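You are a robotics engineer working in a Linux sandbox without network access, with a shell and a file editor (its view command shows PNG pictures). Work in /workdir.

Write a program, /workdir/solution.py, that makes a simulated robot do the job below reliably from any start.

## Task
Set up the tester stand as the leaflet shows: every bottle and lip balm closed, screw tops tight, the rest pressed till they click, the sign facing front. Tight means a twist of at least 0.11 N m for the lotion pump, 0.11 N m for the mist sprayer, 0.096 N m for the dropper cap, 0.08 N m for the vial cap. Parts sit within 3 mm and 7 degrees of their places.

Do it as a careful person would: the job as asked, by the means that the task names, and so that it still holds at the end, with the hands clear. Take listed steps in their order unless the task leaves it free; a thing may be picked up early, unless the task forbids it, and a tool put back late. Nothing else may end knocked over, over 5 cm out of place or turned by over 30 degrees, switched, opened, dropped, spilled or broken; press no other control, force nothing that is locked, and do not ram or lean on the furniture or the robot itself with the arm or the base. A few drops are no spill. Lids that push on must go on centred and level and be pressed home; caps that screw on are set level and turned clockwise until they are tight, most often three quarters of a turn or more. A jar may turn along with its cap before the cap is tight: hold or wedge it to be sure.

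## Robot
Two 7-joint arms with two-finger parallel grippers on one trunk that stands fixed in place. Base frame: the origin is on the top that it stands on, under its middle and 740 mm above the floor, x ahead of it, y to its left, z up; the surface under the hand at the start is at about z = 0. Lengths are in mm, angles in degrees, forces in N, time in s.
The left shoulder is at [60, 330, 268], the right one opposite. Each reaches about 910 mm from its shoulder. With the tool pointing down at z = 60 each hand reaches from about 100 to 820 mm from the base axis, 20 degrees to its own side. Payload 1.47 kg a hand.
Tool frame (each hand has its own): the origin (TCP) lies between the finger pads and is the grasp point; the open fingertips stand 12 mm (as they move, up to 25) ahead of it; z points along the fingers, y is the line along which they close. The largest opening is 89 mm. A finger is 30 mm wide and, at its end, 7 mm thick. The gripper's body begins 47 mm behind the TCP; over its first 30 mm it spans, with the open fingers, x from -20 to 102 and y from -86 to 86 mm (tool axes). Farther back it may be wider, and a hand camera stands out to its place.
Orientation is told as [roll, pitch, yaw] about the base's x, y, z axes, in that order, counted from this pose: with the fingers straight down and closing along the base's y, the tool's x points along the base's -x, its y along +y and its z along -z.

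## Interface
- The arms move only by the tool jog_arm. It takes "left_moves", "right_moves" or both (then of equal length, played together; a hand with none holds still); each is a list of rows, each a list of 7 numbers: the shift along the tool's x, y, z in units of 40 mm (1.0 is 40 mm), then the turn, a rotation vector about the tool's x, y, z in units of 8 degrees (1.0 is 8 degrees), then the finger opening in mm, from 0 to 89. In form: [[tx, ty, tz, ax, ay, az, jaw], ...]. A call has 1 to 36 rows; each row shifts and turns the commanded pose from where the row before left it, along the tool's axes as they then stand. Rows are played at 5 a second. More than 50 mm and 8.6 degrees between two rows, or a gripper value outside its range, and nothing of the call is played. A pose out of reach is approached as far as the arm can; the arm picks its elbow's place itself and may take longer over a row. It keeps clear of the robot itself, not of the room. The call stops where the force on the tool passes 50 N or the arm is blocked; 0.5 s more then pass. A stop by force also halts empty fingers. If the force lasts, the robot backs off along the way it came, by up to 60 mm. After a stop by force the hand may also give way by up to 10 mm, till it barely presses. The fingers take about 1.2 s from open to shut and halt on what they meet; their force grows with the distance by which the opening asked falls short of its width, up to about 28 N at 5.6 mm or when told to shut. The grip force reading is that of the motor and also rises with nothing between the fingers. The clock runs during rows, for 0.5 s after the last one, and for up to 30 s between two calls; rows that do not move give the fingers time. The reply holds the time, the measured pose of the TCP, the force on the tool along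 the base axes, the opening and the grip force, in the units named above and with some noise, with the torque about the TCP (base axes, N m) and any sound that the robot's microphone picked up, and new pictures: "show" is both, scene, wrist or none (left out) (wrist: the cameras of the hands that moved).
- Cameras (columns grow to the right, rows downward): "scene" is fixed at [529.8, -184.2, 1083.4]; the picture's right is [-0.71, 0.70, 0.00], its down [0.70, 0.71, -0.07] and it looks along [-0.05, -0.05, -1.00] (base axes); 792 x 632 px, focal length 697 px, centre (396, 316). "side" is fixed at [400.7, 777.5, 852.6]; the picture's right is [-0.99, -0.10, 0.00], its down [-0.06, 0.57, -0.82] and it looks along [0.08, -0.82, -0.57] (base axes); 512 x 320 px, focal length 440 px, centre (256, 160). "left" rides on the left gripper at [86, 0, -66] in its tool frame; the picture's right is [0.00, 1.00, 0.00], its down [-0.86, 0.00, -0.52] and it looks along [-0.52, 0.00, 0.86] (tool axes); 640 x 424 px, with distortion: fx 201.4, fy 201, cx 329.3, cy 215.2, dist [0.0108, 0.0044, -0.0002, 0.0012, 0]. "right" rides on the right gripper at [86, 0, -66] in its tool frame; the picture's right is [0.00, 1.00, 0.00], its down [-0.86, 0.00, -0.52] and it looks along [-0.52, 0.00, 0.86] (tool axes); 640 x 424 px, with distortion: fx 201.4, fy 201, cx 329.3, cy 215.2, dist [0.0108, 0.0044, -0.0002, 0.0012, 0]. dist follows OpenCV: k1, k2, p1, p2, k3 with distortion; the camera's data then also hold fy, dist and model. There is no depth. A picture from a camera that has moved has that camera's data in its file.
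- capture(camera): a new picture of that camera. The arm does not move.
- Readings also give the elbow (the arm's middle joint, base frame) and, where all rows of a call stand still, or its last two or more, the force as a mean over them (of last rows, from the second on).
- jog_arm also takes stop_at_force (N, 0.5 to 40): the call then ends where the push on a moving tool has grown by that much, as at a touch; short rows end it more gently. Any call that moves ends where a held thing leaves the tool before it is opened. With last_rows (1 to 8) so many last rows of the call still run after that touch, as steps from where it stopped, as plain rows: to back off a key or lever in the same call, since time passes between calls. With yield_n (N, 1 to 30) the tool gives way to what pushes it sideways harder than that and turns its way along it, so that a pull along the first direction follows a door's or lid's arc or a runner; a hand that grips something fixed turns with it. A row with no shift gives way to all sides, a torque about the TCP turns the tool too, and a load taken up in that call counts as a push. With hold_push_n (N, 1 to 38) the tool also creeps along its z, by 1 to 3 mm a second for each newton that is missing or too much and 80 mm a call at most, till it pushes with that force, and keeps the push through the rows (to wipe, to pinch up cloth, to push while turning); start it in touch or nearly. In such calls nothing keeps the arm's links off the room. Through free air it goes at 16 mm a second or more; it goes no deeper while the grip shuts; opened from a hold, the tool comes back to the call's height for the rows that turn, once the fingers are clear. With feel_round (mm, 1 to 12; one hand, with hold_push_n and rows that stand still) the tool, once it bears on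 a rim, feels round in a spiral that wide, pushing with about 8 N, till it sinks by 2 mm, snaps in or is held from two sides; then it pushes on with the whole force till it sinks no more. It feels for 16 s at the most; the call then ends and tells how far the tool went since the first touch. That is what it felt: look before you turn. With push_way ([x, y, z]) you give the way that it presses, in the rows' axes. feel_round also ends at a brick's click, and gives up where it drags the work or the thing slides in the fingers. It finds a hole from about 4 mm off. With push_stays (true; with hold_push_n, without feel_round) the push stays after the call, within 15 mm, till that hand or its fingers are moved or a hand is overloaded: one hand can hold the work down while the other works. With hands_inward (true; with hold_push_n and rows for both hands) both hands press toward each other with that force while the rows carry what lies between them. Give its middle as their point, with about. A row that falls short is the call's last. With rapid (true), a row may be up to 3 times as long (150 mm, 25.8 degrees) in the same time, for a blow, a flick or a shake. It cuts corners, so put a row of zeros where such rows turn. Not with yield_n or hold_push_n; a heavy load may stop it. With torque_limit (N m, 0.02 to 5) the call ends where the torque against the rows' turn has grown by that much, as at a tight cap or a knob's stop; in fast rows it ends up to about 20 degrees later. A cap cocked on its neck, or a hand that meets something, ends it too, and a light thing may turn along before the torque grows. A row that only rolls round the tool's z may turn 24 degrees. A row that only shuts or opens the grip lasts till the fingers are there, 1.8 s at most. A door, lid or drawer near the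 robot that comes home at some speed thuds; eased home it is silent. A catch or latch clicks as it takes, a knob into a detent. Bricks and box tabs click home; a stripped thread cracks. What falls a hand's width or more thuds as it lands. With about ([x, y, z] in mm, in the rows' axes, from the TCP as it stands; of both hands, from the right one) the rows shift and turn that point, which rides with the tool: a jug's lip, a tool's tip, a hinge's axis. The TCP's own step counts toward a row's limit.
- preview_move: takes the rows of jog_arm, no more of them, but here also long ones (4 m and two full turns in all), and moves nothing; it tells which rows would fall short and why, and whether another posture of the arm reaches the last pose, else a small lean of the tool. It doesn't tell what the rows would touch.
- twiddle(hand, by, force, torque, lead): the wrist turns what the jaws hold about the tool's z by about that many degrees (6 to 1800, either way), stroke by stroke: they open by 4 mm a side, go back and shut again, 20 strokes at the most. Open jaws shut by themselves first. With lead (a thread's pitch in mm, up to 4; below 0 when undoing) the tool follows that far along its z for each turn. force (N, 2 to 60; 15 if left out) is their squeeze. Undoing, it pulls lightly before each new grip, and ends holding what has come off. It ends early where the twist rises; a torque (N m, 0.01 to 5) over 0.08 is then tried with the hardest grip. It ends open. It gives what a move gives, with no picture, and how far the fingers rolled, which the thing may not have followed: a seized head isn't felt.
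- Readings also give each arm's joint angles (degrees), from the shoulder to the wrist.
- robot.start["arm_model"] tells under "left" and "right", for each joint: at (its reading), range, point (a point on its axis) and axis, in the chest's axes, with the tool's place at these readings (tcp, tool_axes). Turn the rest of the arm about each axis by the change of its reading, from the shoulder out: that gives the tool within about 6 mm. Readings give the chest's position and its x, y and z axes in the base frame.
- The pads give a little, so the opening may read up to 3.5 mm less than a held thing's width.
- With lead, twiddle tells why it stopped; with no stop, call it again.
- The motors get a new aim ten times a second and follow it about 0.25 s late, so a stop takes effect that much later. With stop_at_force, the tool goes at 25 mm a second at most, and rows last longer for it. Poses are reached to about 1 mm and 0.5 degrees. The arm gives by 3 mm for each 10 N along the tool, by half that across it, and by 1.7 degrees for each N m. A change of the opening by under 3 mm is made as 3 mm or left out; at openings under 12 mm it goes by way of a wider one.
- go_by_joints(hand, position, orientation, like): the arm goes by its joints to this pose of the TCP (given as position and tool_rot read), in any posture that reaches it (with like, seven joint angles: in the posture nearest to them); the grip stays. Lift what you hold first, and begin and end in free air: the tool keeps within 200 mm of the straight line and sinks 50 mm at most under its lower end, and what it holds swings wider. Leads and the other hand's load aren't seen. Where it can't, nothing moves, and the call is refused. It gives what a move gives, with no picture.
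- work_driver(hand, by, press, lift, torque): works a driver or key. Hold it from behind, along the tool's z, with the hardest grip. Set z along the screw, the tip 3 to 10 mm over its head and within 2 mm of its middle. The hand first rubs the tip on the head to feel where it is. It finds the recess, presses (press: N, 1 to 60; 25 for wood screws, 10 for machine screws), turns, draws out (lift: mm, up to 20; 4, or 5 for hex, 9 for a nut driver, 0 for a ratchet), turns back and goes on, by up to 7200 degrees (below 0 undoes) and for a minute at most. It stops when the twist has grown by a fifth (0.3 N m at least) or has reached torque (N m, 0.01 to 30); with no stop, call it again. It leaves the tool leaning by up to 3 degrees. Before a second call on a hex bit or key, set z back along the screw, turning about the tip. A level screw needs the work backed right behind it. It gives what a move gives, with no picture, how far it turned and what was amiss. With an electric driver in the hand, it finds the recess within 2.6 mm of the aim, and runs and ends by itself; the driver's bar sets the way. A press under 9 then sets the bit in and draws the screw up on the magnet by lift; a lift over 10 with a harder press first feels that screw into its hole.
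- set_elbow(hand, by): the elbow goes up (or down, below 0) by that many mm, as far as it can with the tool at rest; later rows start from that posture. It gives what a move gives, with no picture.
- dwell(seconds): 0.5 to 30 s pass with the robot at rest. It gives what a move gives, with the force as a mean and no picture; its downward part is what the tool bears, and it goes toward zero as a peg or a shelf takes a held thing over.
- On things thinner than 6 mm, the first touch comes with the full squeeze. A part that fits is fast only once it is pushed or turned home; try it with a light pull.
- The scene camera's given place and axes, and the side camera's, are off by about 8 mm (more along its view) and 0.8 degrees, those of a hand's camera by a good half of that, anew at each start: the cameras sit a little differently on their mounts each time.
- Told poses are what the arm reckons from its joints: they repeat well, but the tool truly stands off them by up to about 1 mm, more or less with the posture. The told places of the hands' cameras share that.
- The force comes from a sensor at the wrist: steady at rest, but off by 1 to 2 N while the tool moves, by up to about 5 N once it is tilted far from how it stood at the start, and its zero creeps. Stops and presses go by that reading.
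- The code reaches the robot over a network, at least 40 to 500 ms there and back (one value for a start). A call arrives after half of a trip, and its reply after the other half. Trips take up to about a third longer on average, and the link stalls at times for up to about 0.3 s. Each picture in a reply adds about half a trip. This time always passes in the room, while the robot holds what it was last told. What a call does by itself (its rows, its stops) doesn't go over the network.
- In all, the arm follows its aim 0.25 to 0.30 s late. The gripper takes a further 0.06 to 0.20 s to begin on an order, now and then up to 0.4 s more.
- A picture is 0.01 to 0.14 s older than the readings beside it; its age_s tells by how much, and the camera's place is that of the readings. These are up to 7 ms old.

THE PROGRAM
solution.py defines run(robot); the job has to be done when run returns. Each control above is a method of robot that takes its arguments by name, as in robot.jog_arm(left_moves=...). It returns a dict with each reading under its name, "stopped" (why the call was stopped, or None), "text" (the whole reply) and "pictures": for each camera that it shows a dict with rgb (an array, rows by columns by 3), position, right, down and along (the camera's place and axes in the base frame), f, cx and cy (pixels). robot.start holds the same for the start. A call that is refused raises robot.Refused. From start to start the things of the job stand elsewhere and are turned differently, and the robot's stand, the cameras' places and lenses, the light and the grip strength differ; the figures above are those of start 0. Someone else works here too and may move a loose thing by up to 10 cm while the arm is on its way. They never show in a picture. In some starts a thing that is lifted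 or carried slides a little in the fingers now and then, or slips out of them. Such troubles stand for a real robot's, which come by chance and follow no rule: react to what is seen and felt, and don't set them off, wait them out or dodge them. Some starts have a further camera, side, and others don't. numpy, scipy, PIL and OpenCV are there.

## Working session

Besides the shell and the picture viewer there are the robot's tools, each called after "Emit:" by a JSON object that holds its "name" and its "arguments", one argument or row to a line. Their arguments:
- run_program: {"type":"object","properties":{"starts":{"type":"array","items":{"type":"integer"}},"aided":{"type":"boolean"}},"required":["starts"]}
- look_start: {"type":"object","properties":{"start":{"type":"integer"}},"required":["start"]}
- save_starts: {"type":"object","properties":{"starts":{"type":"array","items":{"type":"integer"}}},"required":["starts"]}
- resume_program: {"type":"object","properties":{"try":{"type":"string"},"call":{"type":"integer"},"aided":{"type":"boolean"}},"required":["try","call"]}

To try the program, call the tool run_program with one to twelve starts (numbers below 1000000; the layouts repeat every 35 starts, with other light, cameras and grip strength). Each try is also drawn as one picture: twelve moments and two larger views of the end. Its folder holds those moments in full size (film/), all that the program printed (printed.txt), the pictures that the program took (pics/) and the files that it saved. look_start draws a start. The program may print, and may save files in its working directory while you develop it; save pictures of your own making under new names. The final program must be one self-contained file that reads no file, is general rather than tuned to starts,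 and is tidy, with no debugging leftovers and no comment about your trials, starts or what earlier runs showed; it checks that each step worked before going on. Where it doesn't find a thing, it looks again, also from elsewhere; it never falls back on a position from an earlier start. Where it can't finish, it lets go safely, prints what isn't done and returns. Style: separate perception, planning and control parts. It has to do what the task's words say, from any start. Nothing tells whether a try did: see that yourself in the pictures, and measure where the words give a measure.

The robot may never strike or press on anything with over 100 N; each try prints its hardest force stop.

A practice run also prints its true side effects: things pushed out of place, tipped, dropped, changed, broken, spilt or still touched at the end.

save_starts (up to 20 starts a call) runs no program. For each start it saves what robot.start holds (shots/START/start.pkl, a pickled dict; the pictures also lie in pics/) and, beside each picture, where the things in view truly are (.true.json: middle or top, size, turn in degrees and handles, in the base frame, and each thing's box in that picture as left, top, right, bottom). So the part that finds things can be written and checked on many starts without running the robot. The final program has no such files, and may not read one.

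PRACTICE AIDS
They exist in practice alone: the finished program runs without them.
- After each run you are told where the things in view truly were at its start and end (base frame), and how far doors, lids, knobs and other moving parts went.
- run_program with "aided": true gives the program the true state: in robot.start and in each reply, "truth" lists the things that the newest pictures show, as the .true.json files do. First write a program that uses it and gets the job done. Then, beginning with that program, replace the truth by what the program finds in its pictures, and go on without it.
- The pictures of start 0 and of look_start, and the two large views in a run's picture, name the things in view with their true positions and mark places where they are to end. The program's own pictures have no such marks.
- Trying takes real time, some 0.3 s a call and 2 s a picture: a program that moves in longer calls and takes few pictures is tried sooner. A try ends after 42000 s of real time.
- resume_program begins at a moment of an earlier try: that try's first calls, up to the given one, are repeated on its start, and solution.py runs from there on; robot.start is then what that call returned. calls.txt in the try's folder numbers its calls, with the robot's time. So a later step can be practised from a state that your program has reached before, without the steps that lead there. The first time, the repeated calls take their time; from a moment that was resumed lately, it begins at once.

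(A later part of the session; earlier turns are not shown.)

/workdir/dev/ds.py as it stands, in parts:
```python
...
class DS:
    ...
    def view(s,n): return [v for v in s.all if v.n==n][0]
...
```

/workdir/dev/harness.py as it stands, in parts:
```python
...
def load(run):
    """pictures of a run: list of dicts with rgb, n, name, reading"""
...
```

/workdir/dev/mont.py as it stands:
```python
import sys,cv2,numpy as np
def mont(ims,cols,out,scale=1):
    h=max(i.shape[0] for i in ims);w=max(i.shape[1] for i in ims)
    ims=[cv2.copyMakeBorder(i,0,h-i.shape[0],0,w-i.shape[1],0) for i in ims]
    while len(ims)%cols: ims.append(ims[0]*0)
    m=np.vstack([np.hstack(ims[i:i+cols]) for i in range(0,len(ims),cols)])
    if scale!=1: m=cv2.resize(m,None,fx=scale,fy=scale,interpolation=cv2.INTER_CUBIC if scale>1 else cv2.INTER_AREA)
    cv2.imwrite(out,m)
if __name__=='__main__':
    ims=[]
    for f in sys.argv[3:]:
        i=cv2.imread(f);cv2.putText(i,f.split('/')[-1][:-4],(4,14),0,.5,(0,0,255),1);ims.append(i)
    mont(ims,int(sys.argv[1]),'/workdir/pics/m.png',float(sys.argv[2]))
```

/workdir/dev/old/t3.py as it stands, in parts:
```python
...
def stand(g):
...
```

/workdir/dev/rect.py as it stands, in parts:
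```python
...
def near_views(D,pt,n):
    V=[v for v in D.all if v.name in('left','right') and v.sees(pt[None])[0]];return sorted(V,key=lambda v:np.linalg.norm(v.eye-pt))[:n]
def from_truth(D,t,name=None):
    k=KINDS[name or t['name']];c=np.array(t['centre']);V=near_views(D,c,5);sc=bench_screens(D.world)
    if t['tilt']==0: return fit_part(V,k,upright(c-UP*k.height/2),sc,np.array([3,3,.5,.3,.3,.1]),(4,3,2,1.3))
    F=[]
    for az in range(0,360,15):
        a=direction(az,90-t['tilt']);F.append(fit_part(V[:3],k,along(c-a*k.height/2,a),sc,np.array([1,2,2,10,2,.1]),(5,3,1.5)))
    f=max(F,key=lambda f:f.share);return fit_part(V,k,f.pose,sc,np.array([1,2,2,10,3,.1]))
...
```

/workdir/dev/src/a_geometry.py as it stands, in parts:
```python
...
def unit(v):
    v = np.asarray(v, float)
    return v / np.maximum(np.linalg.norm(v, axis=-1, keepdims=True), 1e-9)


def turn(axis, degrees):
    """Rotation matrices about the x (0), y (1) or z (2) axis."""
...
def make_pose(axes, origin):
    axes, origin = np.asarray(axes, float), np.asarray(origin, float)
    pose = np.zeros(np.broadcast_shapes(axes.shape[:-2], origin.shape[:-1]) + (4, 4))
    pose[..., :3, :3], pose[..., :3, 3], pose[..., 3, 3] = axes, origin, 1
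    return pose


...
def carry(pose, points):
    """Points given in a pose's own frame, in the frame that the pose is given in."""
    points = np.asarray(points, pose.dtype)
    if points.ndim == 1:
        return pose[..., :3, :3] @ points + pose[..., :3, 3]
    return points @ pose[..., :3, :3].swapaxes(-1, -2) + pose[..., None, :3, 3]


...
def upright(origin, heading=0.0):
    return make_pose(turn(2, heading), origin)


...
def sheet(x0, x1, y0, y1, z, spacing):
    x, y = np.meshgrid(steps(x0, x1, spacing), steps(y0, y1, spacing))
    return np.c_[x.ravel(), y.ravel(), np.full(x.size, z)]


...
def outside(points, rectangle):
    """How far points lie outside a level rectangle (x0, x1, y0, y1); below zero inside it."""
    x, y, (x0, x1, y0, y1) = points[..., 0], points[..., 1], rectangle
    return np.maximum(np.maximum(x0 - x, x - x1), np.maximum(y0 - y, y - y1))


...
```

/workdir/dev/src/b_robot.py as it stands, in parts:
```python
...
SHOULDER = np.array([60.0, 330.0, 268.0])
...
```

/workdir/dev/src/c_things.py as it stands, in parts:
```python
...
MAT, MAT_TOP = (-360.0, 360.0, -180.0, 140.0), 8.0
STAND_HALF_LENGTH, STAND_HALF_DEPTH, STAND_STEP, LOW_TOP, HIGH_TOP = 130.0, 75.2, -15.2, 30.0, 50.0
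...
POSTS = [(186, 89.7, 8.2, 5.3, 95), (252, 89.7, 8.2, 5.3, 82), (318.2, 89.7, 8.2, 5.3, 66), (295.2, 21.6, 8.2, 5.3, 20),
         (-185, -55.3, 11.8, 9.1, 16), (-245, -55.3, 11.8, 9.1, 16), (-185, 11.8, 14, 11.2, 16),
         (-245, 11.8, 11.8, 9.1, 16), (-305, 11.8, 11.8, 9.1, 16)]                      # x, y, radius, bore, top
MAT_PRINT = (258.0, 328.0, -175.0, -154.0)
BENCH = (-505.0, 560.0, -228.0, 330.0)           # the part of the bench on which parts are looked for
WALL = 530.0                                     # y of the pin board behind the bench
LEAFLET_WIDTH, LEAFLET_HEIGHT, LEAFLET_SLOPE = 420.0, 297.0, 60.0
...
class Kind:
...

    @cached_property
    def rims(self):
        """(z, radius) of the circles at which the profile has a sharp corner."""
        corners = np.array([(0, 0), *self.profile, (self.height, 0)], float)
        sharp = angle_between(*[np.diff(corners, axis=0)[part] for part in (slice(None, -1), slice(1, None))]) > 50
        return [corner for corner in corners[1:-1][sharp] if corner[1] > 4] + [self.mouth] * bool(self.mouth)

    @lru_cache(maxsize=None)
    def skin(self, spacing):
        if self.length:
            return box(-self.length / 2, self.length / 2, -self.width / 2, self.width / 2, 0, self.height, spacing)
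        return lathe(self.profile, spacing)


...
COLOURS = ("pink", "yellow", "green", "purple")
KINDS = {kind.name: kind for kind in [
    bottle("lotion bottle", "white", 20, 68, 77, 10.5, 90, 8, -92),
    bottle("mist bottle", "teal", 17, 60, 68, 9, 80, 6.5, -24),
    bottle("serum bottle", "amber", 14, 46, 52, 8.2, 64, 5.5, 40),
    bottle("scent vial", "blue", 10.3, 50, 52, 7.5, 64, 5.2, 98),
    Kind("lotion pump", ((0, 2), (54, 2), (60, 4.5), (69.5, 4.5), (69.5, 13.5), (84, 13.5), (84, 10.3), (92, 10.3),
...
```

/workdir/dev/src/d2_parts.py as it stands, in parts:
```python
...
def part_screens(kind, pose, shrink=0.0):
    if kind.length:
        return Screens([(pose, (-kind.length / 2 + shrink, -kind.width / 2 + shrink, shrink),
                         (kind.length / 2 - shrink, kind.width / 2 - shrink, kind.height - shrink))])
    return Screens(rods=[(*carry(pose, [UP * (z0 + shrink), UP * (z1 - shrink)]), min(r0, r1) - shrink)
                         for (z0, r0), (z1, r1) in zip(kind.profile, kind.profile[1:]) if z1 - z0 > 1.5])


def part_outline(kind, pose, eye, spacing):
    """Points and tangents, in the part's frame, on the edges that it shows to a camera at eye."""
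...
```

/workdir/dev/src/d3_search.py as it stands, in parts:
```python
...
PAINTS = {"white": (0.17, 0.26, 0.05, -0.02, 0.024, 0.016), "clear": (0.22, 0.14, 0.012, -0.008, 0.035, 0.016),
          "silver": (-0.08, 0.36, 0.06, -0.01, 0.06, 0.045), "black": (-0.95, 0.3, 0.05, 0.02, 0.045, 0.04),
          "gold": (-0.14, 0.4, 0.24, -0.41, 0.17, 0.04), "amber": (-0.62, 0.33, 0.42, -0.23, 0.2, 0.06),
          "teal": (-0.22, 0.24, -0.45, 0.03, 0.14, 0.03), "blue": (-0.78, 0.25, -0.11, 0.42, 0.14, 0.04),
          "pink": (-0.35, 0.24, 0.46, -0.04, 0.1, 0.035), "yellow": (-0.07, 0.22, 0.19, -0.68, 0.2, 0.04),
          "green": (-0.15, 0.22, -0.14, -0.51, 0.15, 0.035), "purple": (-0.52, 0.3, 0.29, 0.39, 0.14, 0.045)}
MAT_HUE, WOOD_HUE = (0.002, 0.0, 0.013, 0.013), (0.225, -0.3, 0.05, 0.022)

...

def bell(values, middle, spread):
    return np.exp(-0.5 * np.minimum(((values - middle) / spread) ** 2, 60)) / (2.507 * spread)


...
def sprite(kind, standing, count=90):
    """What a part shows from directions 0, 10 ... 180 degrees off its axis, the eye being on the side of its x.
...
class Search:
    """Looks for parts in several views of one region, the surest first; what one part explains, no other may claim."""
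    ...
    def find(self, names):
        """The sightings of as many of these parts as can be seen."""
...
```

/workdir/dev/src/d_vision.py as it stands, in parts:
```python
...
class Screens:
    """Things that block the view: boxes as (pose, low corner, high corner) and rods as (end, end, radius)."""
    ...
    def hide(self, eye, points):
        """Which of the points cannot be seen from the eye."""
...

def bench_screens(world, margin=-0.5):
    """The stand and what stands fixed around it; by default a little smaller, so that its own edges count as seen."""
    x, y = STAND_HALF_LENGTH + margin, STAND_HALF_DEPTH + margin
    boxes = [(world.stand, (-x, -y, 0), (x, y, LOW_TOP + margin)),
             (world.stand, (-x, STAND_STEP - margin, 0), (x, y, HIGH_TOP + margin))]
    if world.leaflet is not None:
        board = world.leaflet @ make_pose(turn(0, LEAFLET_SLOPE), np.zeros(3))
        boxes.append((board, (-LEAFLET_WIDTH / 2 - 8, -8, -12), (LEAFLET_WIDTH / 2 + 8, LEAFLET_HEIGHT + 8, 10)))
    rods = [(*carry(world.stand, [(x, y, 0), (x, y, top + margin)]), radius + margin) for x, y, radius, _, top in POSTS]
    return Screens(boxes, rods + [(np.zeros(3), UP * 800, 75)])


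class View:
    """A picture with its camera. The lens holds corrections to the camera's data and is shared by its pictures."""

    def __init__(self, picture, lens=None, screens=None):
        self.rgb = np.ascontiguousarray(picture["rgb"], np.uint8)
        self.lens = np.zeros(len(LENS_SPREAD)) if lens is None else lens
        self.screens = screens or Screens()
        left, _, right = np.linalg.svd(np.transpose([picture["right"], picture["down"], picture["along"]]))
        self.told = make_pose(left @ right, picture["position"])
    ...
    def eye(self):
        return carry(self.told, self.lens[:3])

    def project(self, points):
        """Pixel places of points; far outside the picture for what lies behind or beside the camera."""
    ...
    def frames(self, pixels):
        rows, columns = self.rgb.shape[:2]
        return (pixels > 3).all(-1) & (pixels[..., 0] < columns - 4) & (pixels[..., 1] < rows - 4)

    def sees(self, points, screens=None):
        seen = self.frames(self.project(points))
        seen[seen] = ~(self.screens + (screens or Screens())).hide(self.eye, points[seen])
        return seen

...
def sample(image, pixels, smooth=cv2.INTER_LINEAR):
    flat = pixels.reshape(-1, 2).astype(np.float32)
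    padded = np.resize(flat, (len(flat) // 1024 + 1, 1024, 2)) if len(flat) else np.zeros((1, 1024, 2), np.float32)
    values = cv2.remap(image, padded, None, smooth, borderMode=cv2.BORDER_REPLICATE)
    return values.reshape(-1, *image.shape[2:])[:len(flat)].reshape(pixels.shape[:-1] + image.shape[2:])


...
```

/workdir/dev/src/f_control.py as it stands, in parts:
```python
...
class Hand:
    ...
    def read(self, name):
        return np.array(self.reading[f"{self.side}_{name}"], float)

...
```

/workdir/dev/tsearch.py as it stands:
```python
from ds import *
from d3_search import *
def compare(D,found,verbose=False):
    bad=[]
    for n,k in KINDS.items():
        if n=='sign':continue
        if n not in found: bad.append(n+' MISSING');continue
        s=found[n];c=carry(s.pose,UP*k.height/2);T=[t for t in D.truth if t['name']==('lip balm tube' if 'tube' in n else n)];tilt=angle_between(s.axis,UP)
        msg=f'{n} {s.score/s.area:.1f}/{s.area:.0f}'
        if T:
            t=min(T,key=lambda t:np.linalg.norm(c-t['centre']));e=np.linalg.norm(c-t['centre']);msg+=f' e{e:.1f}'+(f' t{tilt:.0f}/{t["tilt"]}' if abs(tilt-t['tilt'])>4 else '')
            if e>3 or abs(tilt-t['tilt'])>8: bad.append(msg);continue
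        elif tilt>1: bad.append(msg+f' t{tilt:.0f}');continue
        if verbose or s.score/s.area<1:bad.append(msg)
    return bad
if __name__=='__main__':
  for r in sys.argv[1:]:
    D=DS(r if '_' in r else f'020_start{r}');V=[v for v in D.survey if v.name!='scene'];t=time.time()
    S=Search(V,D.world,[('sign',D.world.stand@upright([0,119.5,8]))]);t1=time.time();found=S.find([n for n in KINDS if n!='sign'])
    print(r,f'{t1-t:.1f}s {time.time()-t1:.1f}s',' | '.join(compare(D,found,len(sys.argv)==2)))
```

View /workdir/pics/m.png

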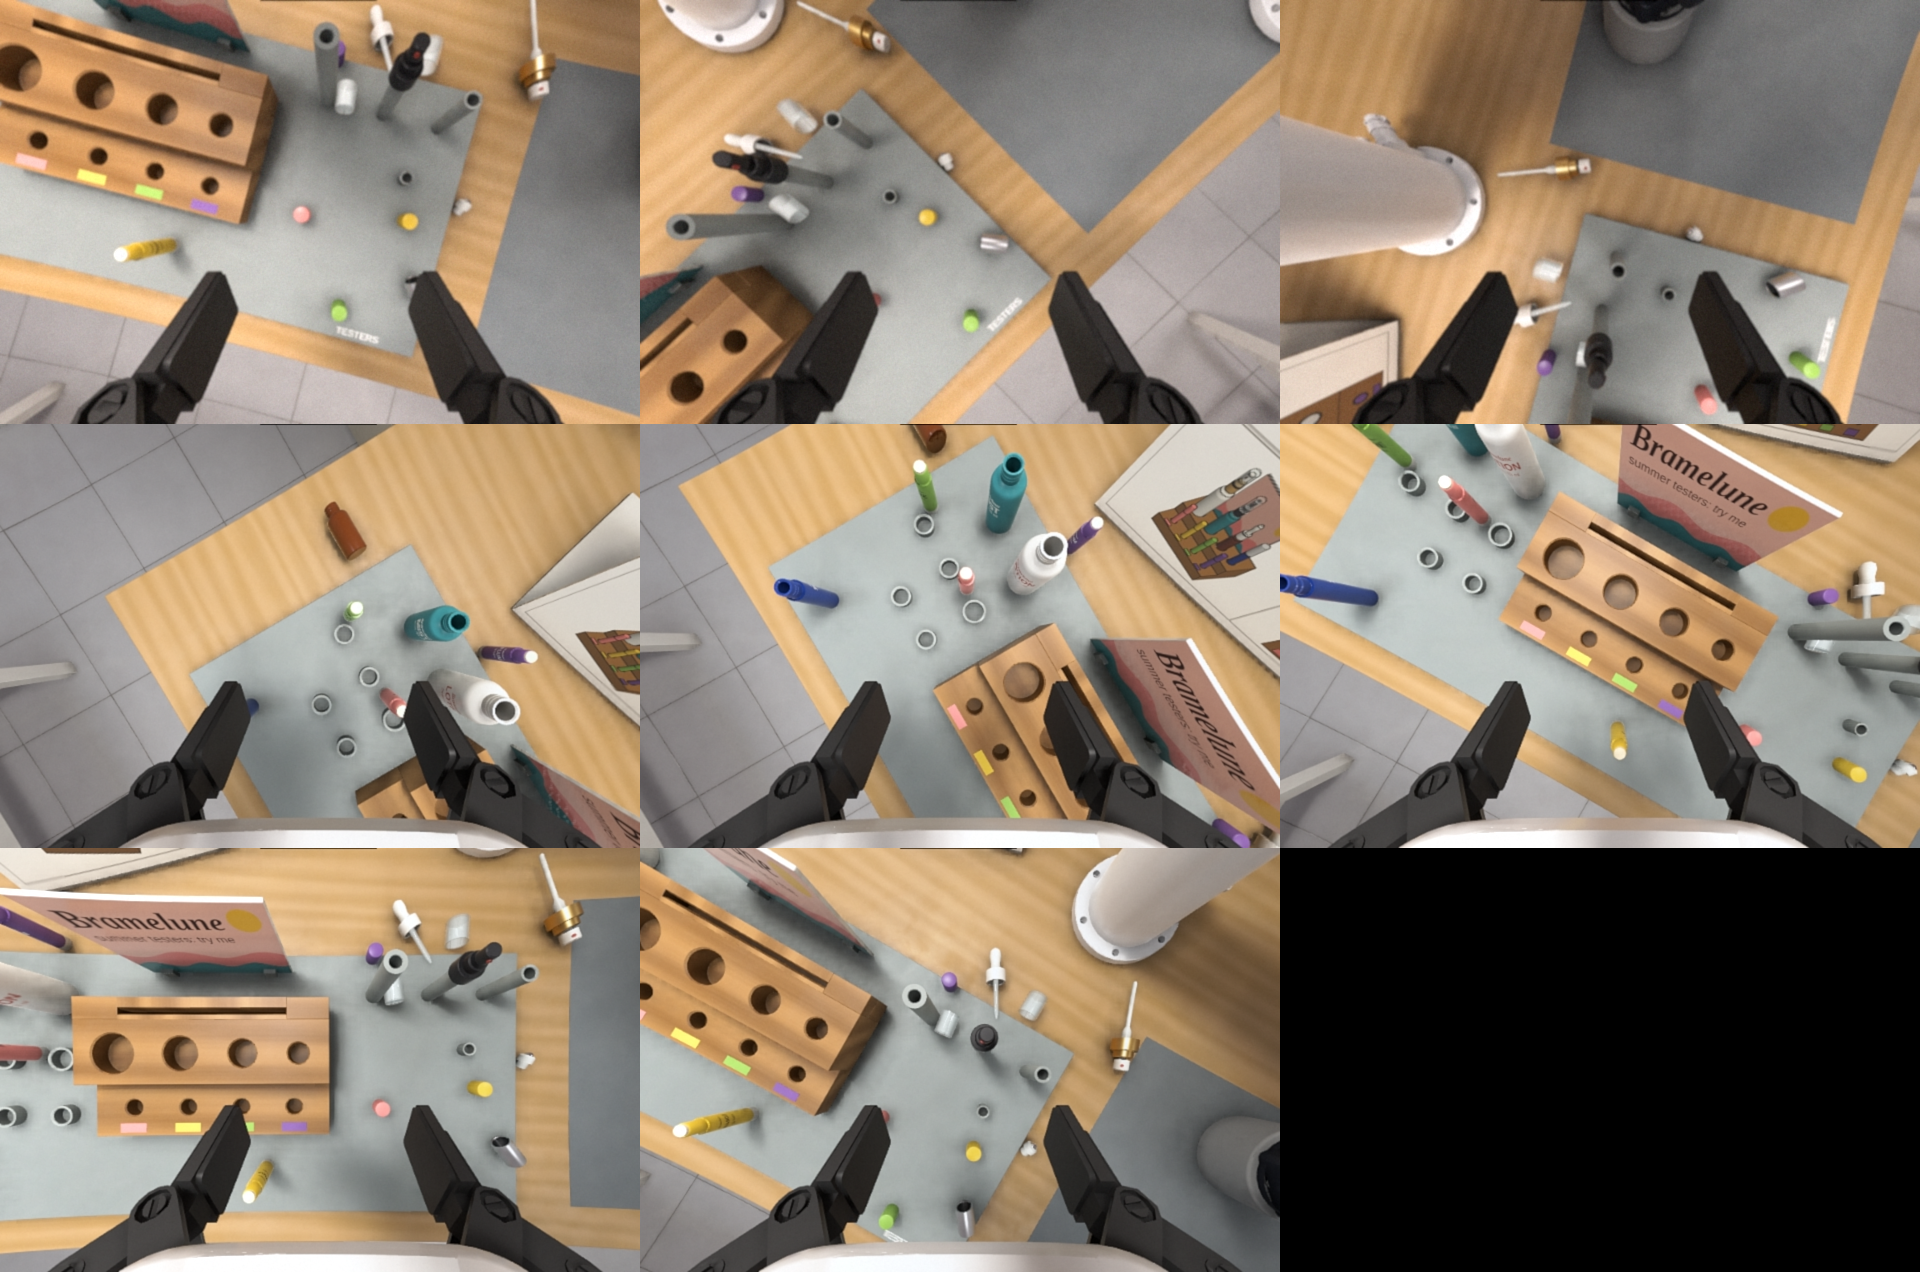

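```bash
cd /workdir/dev; cat > v2.py <<'E'
from tsearch import *
def overlay(V,found,out='/workdir/pics/m.png',cols=3,scale=1):
    ims=[]
    for v in V:
        im=v.rgb[:,:,::-1].copy()
        for n,s in found.items():
            k=KINDS[n];pose=s if isinstance(s,np.ndarray) else s.pose
            p,_=part_outline(k,pose,v.eye,1.5);px=v.project(carry(pose,p))
            ok=v.frames(px)
            for u in px[ok]: im[int(u[1]+.5),int(u[0]+.5)]=(0,0,255)
            if ok.any(): cv2.putText(im,n.replace(' ','')[:2]+n.split()[-1][:2],tuple(map(int,px[ok].max(0))),0,.35,(255,0,0),1)
        ims.append(im)
    mont(ims,cols,out,scale)
if __name__=='__main__':
    r=sys.argv[1];D=DS(r if '_' in r else f'020_start{r}');V=[v for v in D.survey if v.name!='scene']
    S=Search(V,D.world,[('sign',D.world.stand@upright([0,119.5,8]))]);found=S.find([n for n in KINDS if n!='sign'])
    overlay([V[int(i)] for i in sys.argv[2]],found,cols=2,scale=1.2)
    for n,s in found.items(): print(n,carry(D.inv,s.middle),round(s.score),round(s.area))
E
python v2.py 20 0237
```

```text
lotion bottle [-188.7   84.5   65. ] 11870 8705
mist bottle [-267.    95.1   57. ] 10546 4860
slim cover [281.5 165.5  15.1] 9920 2683
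dropper cap [226.9 170.9  16.8] 9675 3453
wide cover [202.5  94.4  20.2] 6542 2259
lotion pump [402.1 179.4  14.6] 5971 3751
pink tube [-215.6   19.    44. ] 4168 1610
roller insert [366.9   8.1  12. ] 3308 1038
scent vial [-285.6 -133.4   47. ] 3117 1550
yellow tube [  52.8 -121.8   44. ] 3103 2554
green tube [-321.3   30.8   44. ] 2499 1485
yellow cap [306.2 -24.9  20.4] 2353 1603
green cap [ 257.2 -146.5   17.2] 1679 711
purple cap [181.3 134.4  19.9] 1626 1391
pink cap [190.8 -48.6  17.8] 1395 867
mist sprayer [130.5  16.6  16.9] 1067 536
purple tube [-194.6  155.3   36. ] 643 1416
vial cap [444.8 191.9  10.4] 3550 1659
```

View /workdir/pics/m.png

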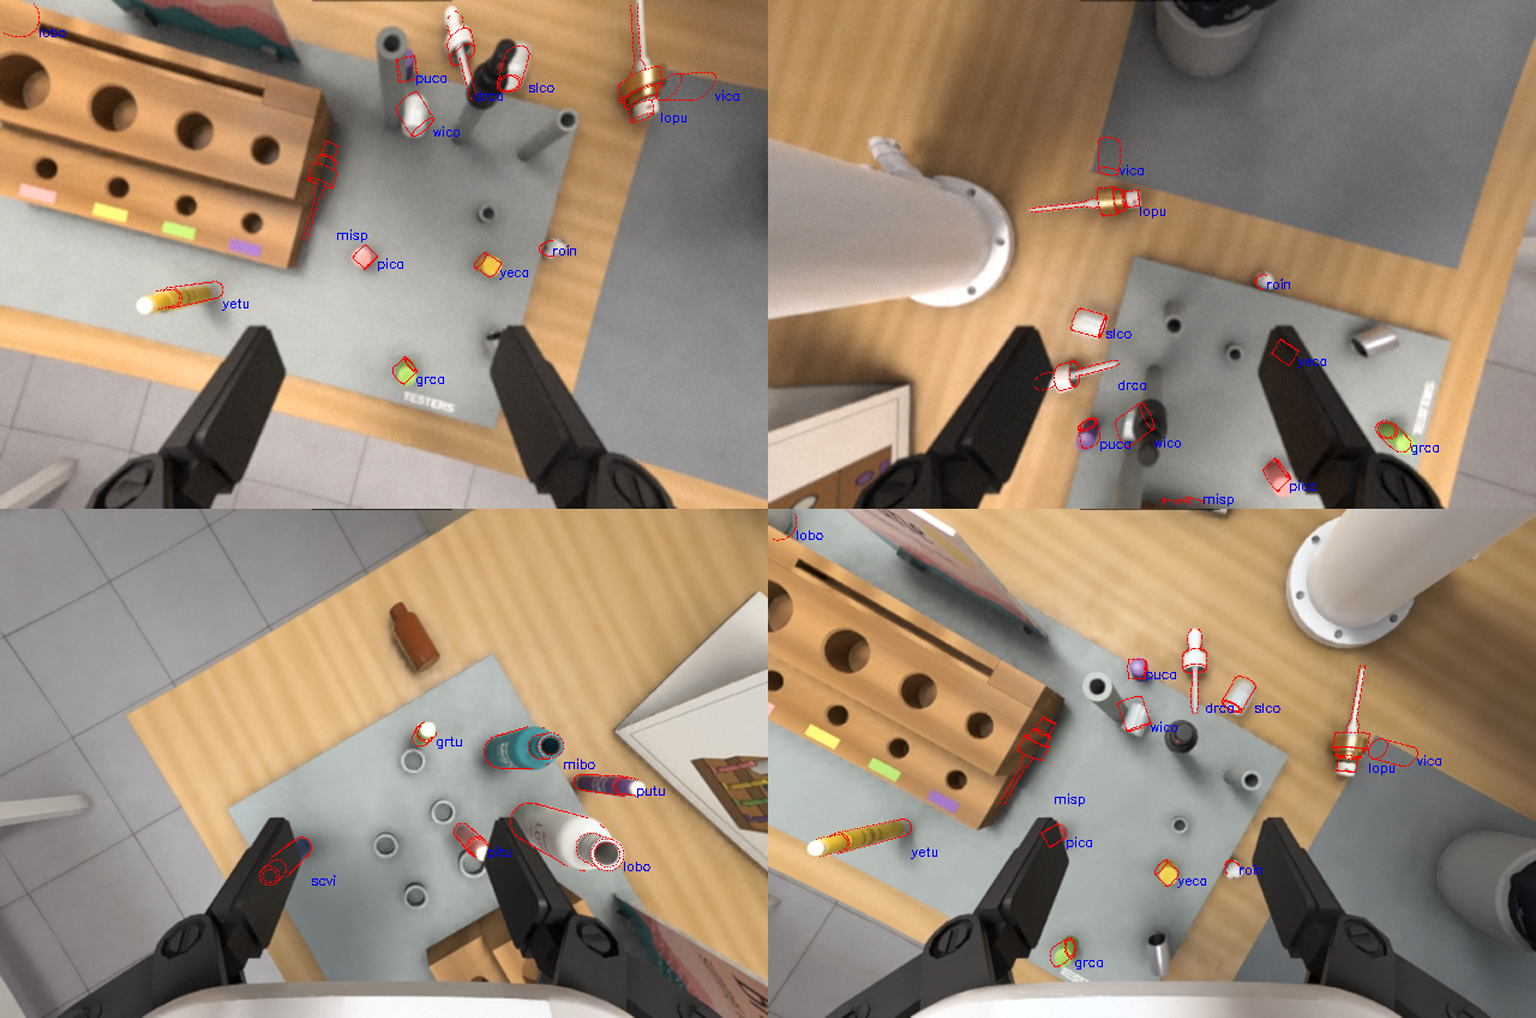

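```bash
cd /workdir/dev; cat rect.py; cat > v3.py <<'E'
from ds import *
ims=[]
for r in (0,20,21):
    D=DS(f'020_start{r}');V=[v for v in D.survey if v.name!='scene']
    g=sheet(-560,760,-300,420,0,1.5);ny=len(np.unique(g[:,1]))
    P=carry(D.world.stand,g);tot=np.zeros((len(g),3));cnt=np.zeros(len(g))+1e-6
    for v in V:
        s=v.sees(P);w=1/np.linalg.norm(P[s]-v.eye,axis=1)**6*1e14
        tot[s]+=sample(v.rgb,v.project(P[s]))*w[:,None];cnt[s]+=w
    im=(tot/cnt[:,None]).reshape(ny,-1,3)[::-1,:,::-1].astype(np.uint8).copy()
    for u in range(-500,761,100): cv2.putText(im,str(u),(int((u+560)/1.5),10),0,.35,(0,0,255));im[:,int((u+560)/1.5)][::6]=(0,0,255)
    for w in range(-300,421,100): cv2.putText(im,str(w),(0,int((420-w)/1.5)),0,.35,(0,0,255));im[min(int((420-w)/1.5),ny-1)][::6]=(0,0,255)
    ims.append(im);print(D.world.stand[:3,3],carry(D.inv,np.zeros(3)))
mont(ims[:2],1,'/workdir/pics/m.png')
E
python v3.py
```

```text
from ds import *
from d2_parts import *
def rectify(v,kind,pose,sc=6,pad=6,half=17,model=True,z0=None,z1=None):
    e=carry(np.linalg.inv(pose),v.eye);side=direction(azimuth(e)+90)
    z0=-pad if z0 is None else z0;z1=kind.height+pad if z1 is None else z1
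    z,r=np.meshgrid(np.arange(z0,z1,1/sc),np.arange(-half,half,1/sc))
    im=sample(v.rgb[:,:,::-1].copy(),v.project(carry(pose,(z[...,None]*UP+r[...,None]*side).reshape(-1,3))),cv2.INTER_CUBIC).reshape(*z.shape,3).copy()
    for k in range(int(np.ceil(z0/5))*5,int(z1),5):
        x=int((k-z0)*sc);im[:(8 if k%10 else 14),x]=(0,0,255)
        if k%10==0: cv2.putText(im,str(k),(x+2,20),0,.35,(0,0,255))
    if model:
      for (a,b),(c,d) in zip(kind.profile,kind.profile[1:]): cv2.line(im,(int((a-z0)*sc),int((half+b)*sc)),(int((c-z0)*sc),int((half+d)*sc)),(255,0,0),1)
    cv2.putText(im,f'{v.n} el{90-angle_between(e-UP*kind.middle,UP):.0f} d{np.linalg.norm(e-UP*kind.middle):.0f}',(2,im.shape[0]-3),0,.35,(0,0,255))
    return im
def best_views(D,kind,pose,n,views=None):
    def c(v):
        e=carry(np.linalg.inv(pose),v.eye)-UP*kind.middle;pts=carry(pose,UP*steps(0,kind.height,5)[:,None])
        return np.linalg.norm(e)*(1+abs(90-angle_between(e,UP))/25)+1e3*(1-v.sees(pts,bench_screens(D.world)).mean())
    return sorted(views or [v for v in D.all if v.name in('left','right')],key=c)[:n]
def near_views(D,pt,n):
    V=[v for v in D.all if v.name in('left','right') and v.sees(pt[None])[0]];return sorted(V,key=lambda v:np.linalg.norm(v.eye-pt))[:n]
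def from_truth(D,t,name=None):
    k=KINDS[name or t['name']];c=np.array(t['centre']);V=near_views(D,c,5);sc=bench_screens(D.world)
    if t['tilt']==0: return fit_part(V,k,upright(c-UP*k.height/2),sc,np.array([3,3,.5,.3,.3,.1]),(4,3,2,1.3))
    F=[]
    for az in range(0,360,15):
        a=direction(az,90-t['tilt']);F.append(fit_part(V[:3],k,along(c-a*k.height/2,a),sc,np.array([1,2,2,10,2,.1]),(5,3,1.5)))
    f=max(F,key=lambda f:f.share);return fit_part(V,k,f.pose,sc,np.array([1,2,2,10,3,.1]))
if __name__=='__main__':
    o=[]
    for r in sys.argv[2:]:
        D=DS(f'020_start{r}')
        for t in D.truth:
            if t['name'] in sys.argv[1].split(','):
                k=KINDS[t['name']];f=from_truth(D,t);print(r,t['name'],t['centre'],t['tilt'],carry(f.pose,UP*k.height/2),angle_between(f.pose[:3,2],UP).round(1),round(f.share,2),f.count,round(f.doubt,2))
                o+=[rectify(v,k,f.pose) for v in best_views(D,k,f.pose,int(os.environ.get("N",1)))]
    mont(o,max(1,1500//max(i.shape[1] for i in o)),'/workdir/pics/m.png')
[ 515.9 -333.    -0.4] [600.3 129.2   0.4]
[ 516.9 -330.9    0.1] [599.6 131.   -0.1]
[ 515.7 -333.6   -0.3] [600.4 129.8   0.3]
```

View /workdir/pics/m.png

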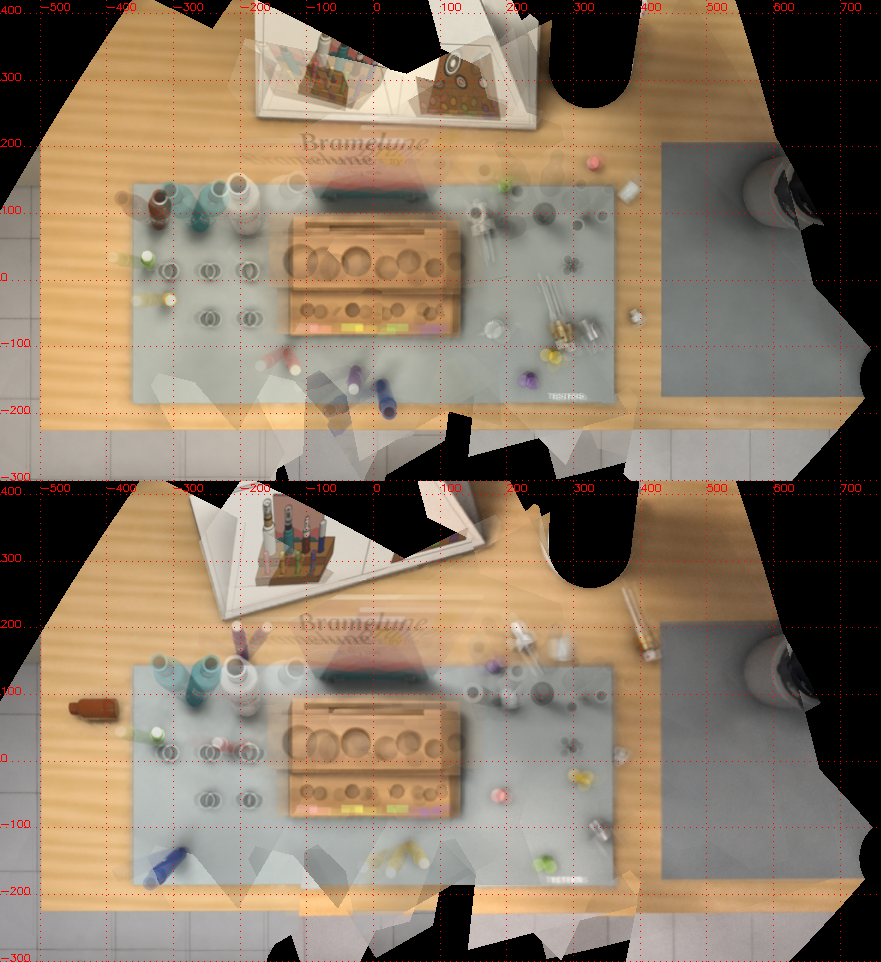

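```bash
cd /workdir/dev; python - <<'E'
import re
s=open('src/c_things.py').read()
s=s.replace('''BENCH = (-505.0, 560.0, -228.0, 330.0)           # the part of the bench on which parts are looked for
''','''BENCH = (-500.0, 540.0, -222.0, 330.0)           # the part of the bench on which parts are looked for
ROBOT_MAT = (-168.0, 500.0, -305.0, 77.0)        # from the robot's base, along the stand's axes
''')
open('src/c_things.py','w').write(s)
s=open('src/d3_search.py').read()
a=s.index('MAT_HUE, WOOD_HUE');b=s.index('def bell')
s=s[:a]+'''# The same for the mat, the bench and the robot's mat.
GROUNDS = np.float32([(0.0, 0.05, 0.002, 0.0, 0.013, 0.013), (0.0, 0.05, 0.225, -0.3, 0.05, 0.022),
                      (-0.4, 0.05, 0.0, 0.04, 0.025, 0.02)])


'''+s[b:]
a=s.index('@lru_cache(maxsize=None)\ndef sprite')
s=s[:a]+'''def backdrop(view, world):
    """What each pixel would show without the parts.

    Returns how far (mm) it lies outside each of the GROUNDS, whether it shows a post, and whether anything else.
    """
    rows, columns = view.rgb.shape[:2]
    rays = view.rays(np.stack(np.meshgrid(np.arange(0.5, columns, 2), np.arange(0.5, rows, 2)), -1)).reshape(-1, 3)
    on_mat, on_bench = (view.eye + rays * ((view.eye[2] - z) / np.maximum(-rays[:, 2], 0.1))[:, None]
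                        for z in world.stand[2, 3] + np.array([MAT_TOP, 0]))
    local = np.linalg.inv(world.stand)
    off_mat = outside(carry(local, on_mat), MAT)
    off_robot_mat = outside(on_bench @ world.stand[:3, :3], ROBOT_MAT)
    covered = ((view.screens + bench_screens(world, 1.5, posts=False)).hide(view.eye, on_mat)
               | (outside(carry(local, on_mat), MAT_PRINT) < 0) | (outside(carry(local, on_bench), BENCH) > -3))
    layers = (off_mat, -np.minimum(off_mat, off_robot_mat), off_robot_mat,
              post_screens(world, 1.0).hide(view.eye, on_mat), covered)
    layers = np.stack([cv2.resize(np.float32(a).reshape(rows // 2, -1), (columns, rows)) for a in layers])
    return layers[:3], layers[3] > 0.2, layers[4] > 0.2


def shades(view, ground, bare):
    """Each pixel's colour as (brightness, red, blue) in logarithms, and that of the ground around it.

    Brightness counts from that of the mat in the same light, and red and blue from the mat's grey, so that neither
    shadows nor the camera's colour cast matter. ground tells which of the GROUNDS lies behind a pixel, and bare whether
    nothing known covers it.
    """
    red, green, blue = np.log(cv2.GaussianBlur(view.rgb, (3, 3), 0.7).astype(np.float32) + 12).transpose(2, 0, 1)
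    own, plain = np.stack([green, red - green, blue - green]), GROUNDS[:, [0, 2, 3]][ground].transpose(2, 0, 1)
    sampled = bare & (ground == 0) if np.sum(bare & (ground == 0)) > 2000 else bare
    own[1:] -= np.median((own - plain)[1:, sampled], axis=1)[:, None, None]
    light = (own - plain).transpose(1, 2, 0)
    usable = np.float32(bare & (np.hypot(light[..., 1], light[..., 2]) < 0.04 + 0.06 * (ground > 0)))[..., None]
    window = int(np.clip(30 * view.focal[0] / view.eye[2], 10, 50)) * 2 + 1
    spread = cv2.blur(cv2.blur(np.dstack([light * usable, usable]), (window, window)), (window, window))
    filled = np.where(usable, light, spread[..., :3] / (spread[..., 3:] + 1e-4))
    offset, scale = np.float32([3.2, -0.25, -0.25]), np.float32([100, 500, 500])
    light = cv2.medianBlur(((filled - offset) * scale + 0.5).clip(0, 255).astype(np.uint8), window) / scale + offset
    own[0] -= light[..., 0]
    return own, light[..., 1:].transpose(2, 0, 1)


'''+s[a:]
open('src/d3_search.py','w').write(s)
s=open('src/d_vision.py').read()
a=s.index('def bench_screens');b=s.index('class View')
s=s[:a]+'''def post_screens(world, margin):
    return Screens(rods=[(*carry(world.stand, [(x, y, 0), (x, y, top + margin)]), radius + margin)
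                         for x, y, radius, _, top in POSTS])


def bench_screens(world, margin=-0.5, posts=True):
    """The stand and what stands fixed around it; by default a little smaller, so that its own edges count as seen."""
    x, y = STAND_HALF_LENGTH + margin, STAND_HALF_DEPTH + margin
    boxes = [(world.stand, (-x, -y, 0), (x, y, LOW_TOP + margin)),
             (world.stand, (-x, STAND_STEP - margin, 0), (x, y, HIGH_TOP + margin))]
    if world.leaflet is not None:
        board = world.leaflet @ make_pose(turn(0, LEAFLET_SLOPE), np.zeros(3))
        boxes.append((board, (-LEAFLET_WIDTH / 2 - 8, -8, -12), (LEAFLET_WIDTH / 2 + 8, LEAFLET_HEIGHT + 8, 10)))
        boxes.append((world.leaflet, (-LEAFLET_WIDTH / 2 - 8, -8, -1), (LEAFLET_WIDTH / 2 + 8, 300, 3)))
    feet = [(foot, foot + UP * 20, 70) for foot in SHOULDER * [(1, 1, 0), (1, -1, 0)]]
    fixed = Screens(boxes, feet + [(np.zeros(3), UP * 800, 75)])
    return fixed + post_screens(world, margin) if posts else fixed


'''+s[b:]
open('src/d_vision.py','w').write(s)
E
cat > tposes.py <<'E'
"""true poses (from truth + edge fits), cached"""
from rect import *
from d3_search import *
def tposes(D):
    f=f'/tmp/tp_{D.run}.pkl'
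    if os.path.exists(f): return pickle.load(open(f,'rb'))
    out={}
    for t in D.truth:
        n=t['name']
        if n=='lip balm tube':
            c=np.array(t['centre']);best=[]
            for v in near_views(D,c,4):
                r,g,b=np.log(sample(v.rgb,v.project(c[None]))[0].astype(float)+12)
                best.append(min(COLOURS,key=lambda k:np.hypot(r-g-PAINTS[k][2],b-g-PAINTS[k][3])))
            n=max(set(best),key=best.count)+' tube'
        if n in KINDS and n!='sign': out[n]=from_truth(D,t,n).pose
    pickle.dump(out,open(f,'wb'));return out
if __name__=='__main__':
  acc={};G={0:[],1:[],2:[]}
  for r in (0,2,12,20,21):
    D=DS(f'020_start{r}');T=tposes(D);print(r,len(T))
    for v in [v for v in D.survey if v.name!='scene']+D.close[::3]:
        off,post,cov=backdrop(v,D.world);g=off.argmin(0);own,tint=shades(v,g,~cov&~post)
        for k in G: 
            m=(off[k]<-10)&~cov&~post
            if m.sum()>3000: G[k].append(np.median(own[:,m],axis=1))
        for n,pose in T.items():
            k=KINDS[n];ax=pose[:3,2];mid=carry(pose,UP*k.middle)
            if n in('vial cap',) : pass
            pts,pa,ar=sprite(k,abs(ax[2])>.95);tw=unit(v.eye-mid);c=tw@ax;row=int(round(np.degrees(np.arccos(c))/10));side=unit(tw-c*ax)
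            P=mid+pts[row]@np.stack([side,np.cross(ax,side),ax]);sc=bench_screens(D.world)
            for m,p2 in T.items():
                if m!=n: sc=sc+part_screens(KINDS[m],p2)
            ok=v.sees(P,sc)&(np.linalg.norm(mid-v.eye)<380)
            if not ok.any(): continue
            px=v.project(P[ok]);col=np.stack([sample(o,px) for o in own],1);gg=sample(g.astype(np.uint8),px,cv2.INTER_NEAREST)
            for p,cc,q in zip(pa[row][ok],col,gg): acc.setdefault((list(PAINTS)[p],n if list(PAINTS)[p] in('white','black','clear') and 'tube' not in n else '',min(q,1)),[]).append(cc)
  np.set_printoptions(precision=2)
  for k in G: print('ground',k,np.mean(G[k],0),np.std(G[k],0))
  for k in sorted(acc):
    a=np.array(acc[k])
    if len(a)>60: print(k,len(a),'B',np.percentile(a[:,0],[15,50,85]),'R',np.percentile(a[:,1],[15,50,85]),'Bl',np.percentile(a[:,2],[15,50,85]))
E
rm -f /tmp/cal_*; time python tposes.py
```

```text
020_start0 stand [515.66, -333.01, -0.02] 135.03 share 0.82 3.1s leaf [ 34. 238.] -2.2
   L [ 1.6  1.9 -2.8 -0.1 -0.1 -0.3 -0.1 -0.3 -0.6 -0.1] R [ 0.2 -3.7 -6.3 -0.1 -0.1  0.  -0.6 -0.4 -0.5 -0. ]
0 15
020_start2 stand [516.37, -330.77, -0.02] 134.99 share 0.85 2.9s leaf [  4. 244.] 7.5
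   L [ 4.1  1.2 -3.6  0.2  0.4  0.3 -0.3 -1.2  0.7  0.1] R [ 4.4  2.5 -3.3  0.7 -0.1 -0.2 -0.1 -2.1 -0.5 -0. ]
2 15
020_start12 stand [515.99, -332.33, -0.01] 135.07 share 0.84 2.7s leaf [ 18. 188.] 0.7
   L [ 4.   1.5 -3.6 -0.3  0.  -0.1 -0.4 -1.4 -0.3  0. ] R [-0.2  1.3 -0.1 -0.2  0.   0.1 -0.7 -1.1 -0.1 -0. ]
12 15
020_start20 stand [516.48, -330.64, 0.01] 135.05 share 0.69 2.5s leaf [-26. 268.] 15.0
   L [ 2.4  0.7  4.3  0.4 -0.2 -0.3  0.1 -0.7  0.2 -0.1] R [ 1.3 -0.2 -0.3 -0.2  0.2  0.2 -0.4 -0.4 -0.7 -0. ]
20 15
020_start21 stand [515.06, -333.35, -0.01] 134.86 share 0.69 3.0s leaf [-18. 212.] -0.8
   L [ 1.1  2.  -0.7 -0.3  0.2 -0.9  0.  -0.2 -0.6  0. ] R [-3.4  5.3 -4.3  0.1 -0.1 -0.4 -0.6 -0.1 -0.1  0. ]
21 15
ground 0 [0. 0. 0.] [0.01 0.   0.  ]
ground 1 [ 0.    0.24 -0.31] [0.01 0.01 0.01]
ground 2 [-0.39  0.01  0.03] [0.01 0.   0.  ]
('amber', '', np.uint8(0)) 643 B [-1.04 -0.81 -0.44] R [0.14 0.32 0.49] Bl [-0.3  -0.14 -0.05]
('amber', '', np.uint8(1)) 533 B [-0.88 -0.65 -0.28] R [0.28 0.46 0.59] Bl [-0.49 -0.36 -0.21]
('black', 'mist sprayer', np.uint8(0)) 1700 B [-1.15 -0.84 -0.33] R [0.01 0.04 0.08] Bl [-0.02  0.01  0.03]
('black', 'mist sprayer', np.uint8(1)) 1019 B [-1.23 -0.9  -0.2 ] R [0.04 0.08 0.22] Bl [-0.23 -0.01  0.03]
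('black', 'vial cap', np.uint8(1)) 75 B [-1.   -0.66 -0.09] R [0.02 0.04 0.1 ] Bl [-0.06  0.01  0.03]
('blue', '', np.uint8(0)) 922 B [-1.   -0.84 -0.53] R [-0.16 -0.1  -0.03] Bl [0.19 0.41 0.51]
('blue', '', np.uint8(1)) 145 B [-1.56 -0.88 -0.6 ] R [-0.31 -0.1   0.04] Bl [0.32 0.51 0.77]
('clear', 'dropper cap', np.uint8(0)) 565 B [-0.04  0.14  0.31] R [-0.    0.01  0.02] Bl [-0.    0.01  0.01]
('clear', 'dropper cap', np.uint8(1)) 149 B [-0.11  0.07  0.28] R [0.04 0.07 0.17] Bl [-0.17 -0.05 -0.01]
('clear', 'slim cover', np.uint8(0)) 2136 B [-0.04  0.13  0.31] R [-0.    0.    0.01] Bl [0.   0.01 0.02]
('clear', 'slim cover', np.uint8(1)) 1182 B [-0.05  0.19  0.39] R [0.01 0.05 0.16] Bl [-0.16 -0.03  0.  ]
('clear', 'wide cover', np.uint8(0)) 1299 B [0.02 0.15 0.29] R [-0.    0.    0.01] Bl [0.   0.01 0.02]
('clear', 'wide cover', np.uint8(1)) 908 B [-0.02  0.15  0.33] R [0.02 0.04 0.14] Bl [-0.14 -0.02  0.  ]
('gold', '', np.uint8(0)) 1113 B [-0.47 -0.19  0.19] R [0.1  0.21 0.26] Bl [-0.45 -0.37 -0.14]
('gold', '', 1) 578 B [-0.64 -0.33  0.1 ] R [0.18 0.27 0.37] Bl [-0.57 -0.43 -0.25]
('green', '', np.uint8(0)) 662 B [-0.39 -0.2  -0.01] R [-0.19 -0.12 -0.05] Bl [-0.61 -0.44 -0.19]
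('green', '', np.uint8(1)) 132 B [-0.17 -0.08  0.04] R [-0.2  -0.16 -0.03] Bl [-0.68 -0.62 -0.5 ]
('pink', '', np.uint8(0)) 543 B [-0.58 -0.41 -0.21] R [0.25 0.42 0.52] Bl [-0.04 -0.03 -0.02]
('pink', '', np.uint8(1)) 295 B [-0.56 -0.36  0.03] R [0.27 0.49 0.55] Bl [-0.12 -0.07 -0.04]
('purple', '', np.uint8(0)) 294 B [-0.88 -0.62 -0.37] R [0.12 0.23 0.32] Bl [0.15 0.33 0.43]
('purple', '', np.uint8(1)) 648 B [-0.74 -0.45 -0.19] R [0.19 0.3  0.34] Bl [0.12 0.37 0.49]
('silver', '', np.uint8(0)) 1562 B [-0.31 -0.09  0.32] R [0.01 0.04 0.07] Bl [-0.02  0.01  0.03]
('silver', '', np.uint8(1)) 1042 B [-0.33 -0.14  0.15] R [0.05 0.13 0.23] Bl [-0.26 -0.07  0.02]
('teal', '', np.uint8(0)) 1193 B [-0.61 -0.35 -0.09] R [-0.58 -0.45 -0.18] Bl [0.01 0.03 0.05]
('white', '', np.uint8(0)) 869 B [-0.26  0.18  0.41] R [0.01 0.04 0.1 ] Bl [-0.13 -0.05  0.  ]
('white', '', np.uint8(1)) 307 B [-0.44  0.22  0.47] R [0.04 0.11 0.22] Bl [-0.18 -0.1   0.01]
('white', 'dropper cap', np.uint8(0)) 1566 B [-0.19  0.24  0.43] R [0.03 0.05 0.06] Bl [-0.03 -0.02 -0.  ]
('white', 'dropper cap', np.uint8(1)) 445 B [-0.43  0.23  0.4 ] R [0.03 0.06 0.14] Bl [-0.12 -0.03  0.01]
('white', 'lotion bottle', np.uint8(0)) 1237 B [-0.14  0.1   0.3 ] R [0.04 0.06 0.08] Bl [-0.04 -0.02 -0.01]
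('white', 'lotion bottle', np.uint8(1)) 89 B [0.07 0.25 0.44] R [0.04 0.06 0.12] Bl [-0.11 -0.02 -0.01]
('white', 'lotion pump', np.uint8(0)) 981 B [-0.06  0.25  0.41] R [0.02 0.03 0.06] Bl [-0.02 -0.    0.01]
('white', 'lotion pump', 1) 470 B [-0.11  0.25  0.41] R [0.05 0.08 0.19] Bl [-0.2  -0.05 -0.01]
('white', 'roller insert', np.uint8(1)) 2996 B [-0.24  0.14  0.36] R [0.03 0.06 0.14] Bl [-0.14 -0.03 -0.01]
('yellow', '', np.uint8(0)) 867 B [-0.3  -0.13  0.04] R [0.11 0.18 0.21] Bl [-0.87 -0.64 -0.3 ]
real	0m55.887s
user	1m13.456s
sys	0m1.028s
```

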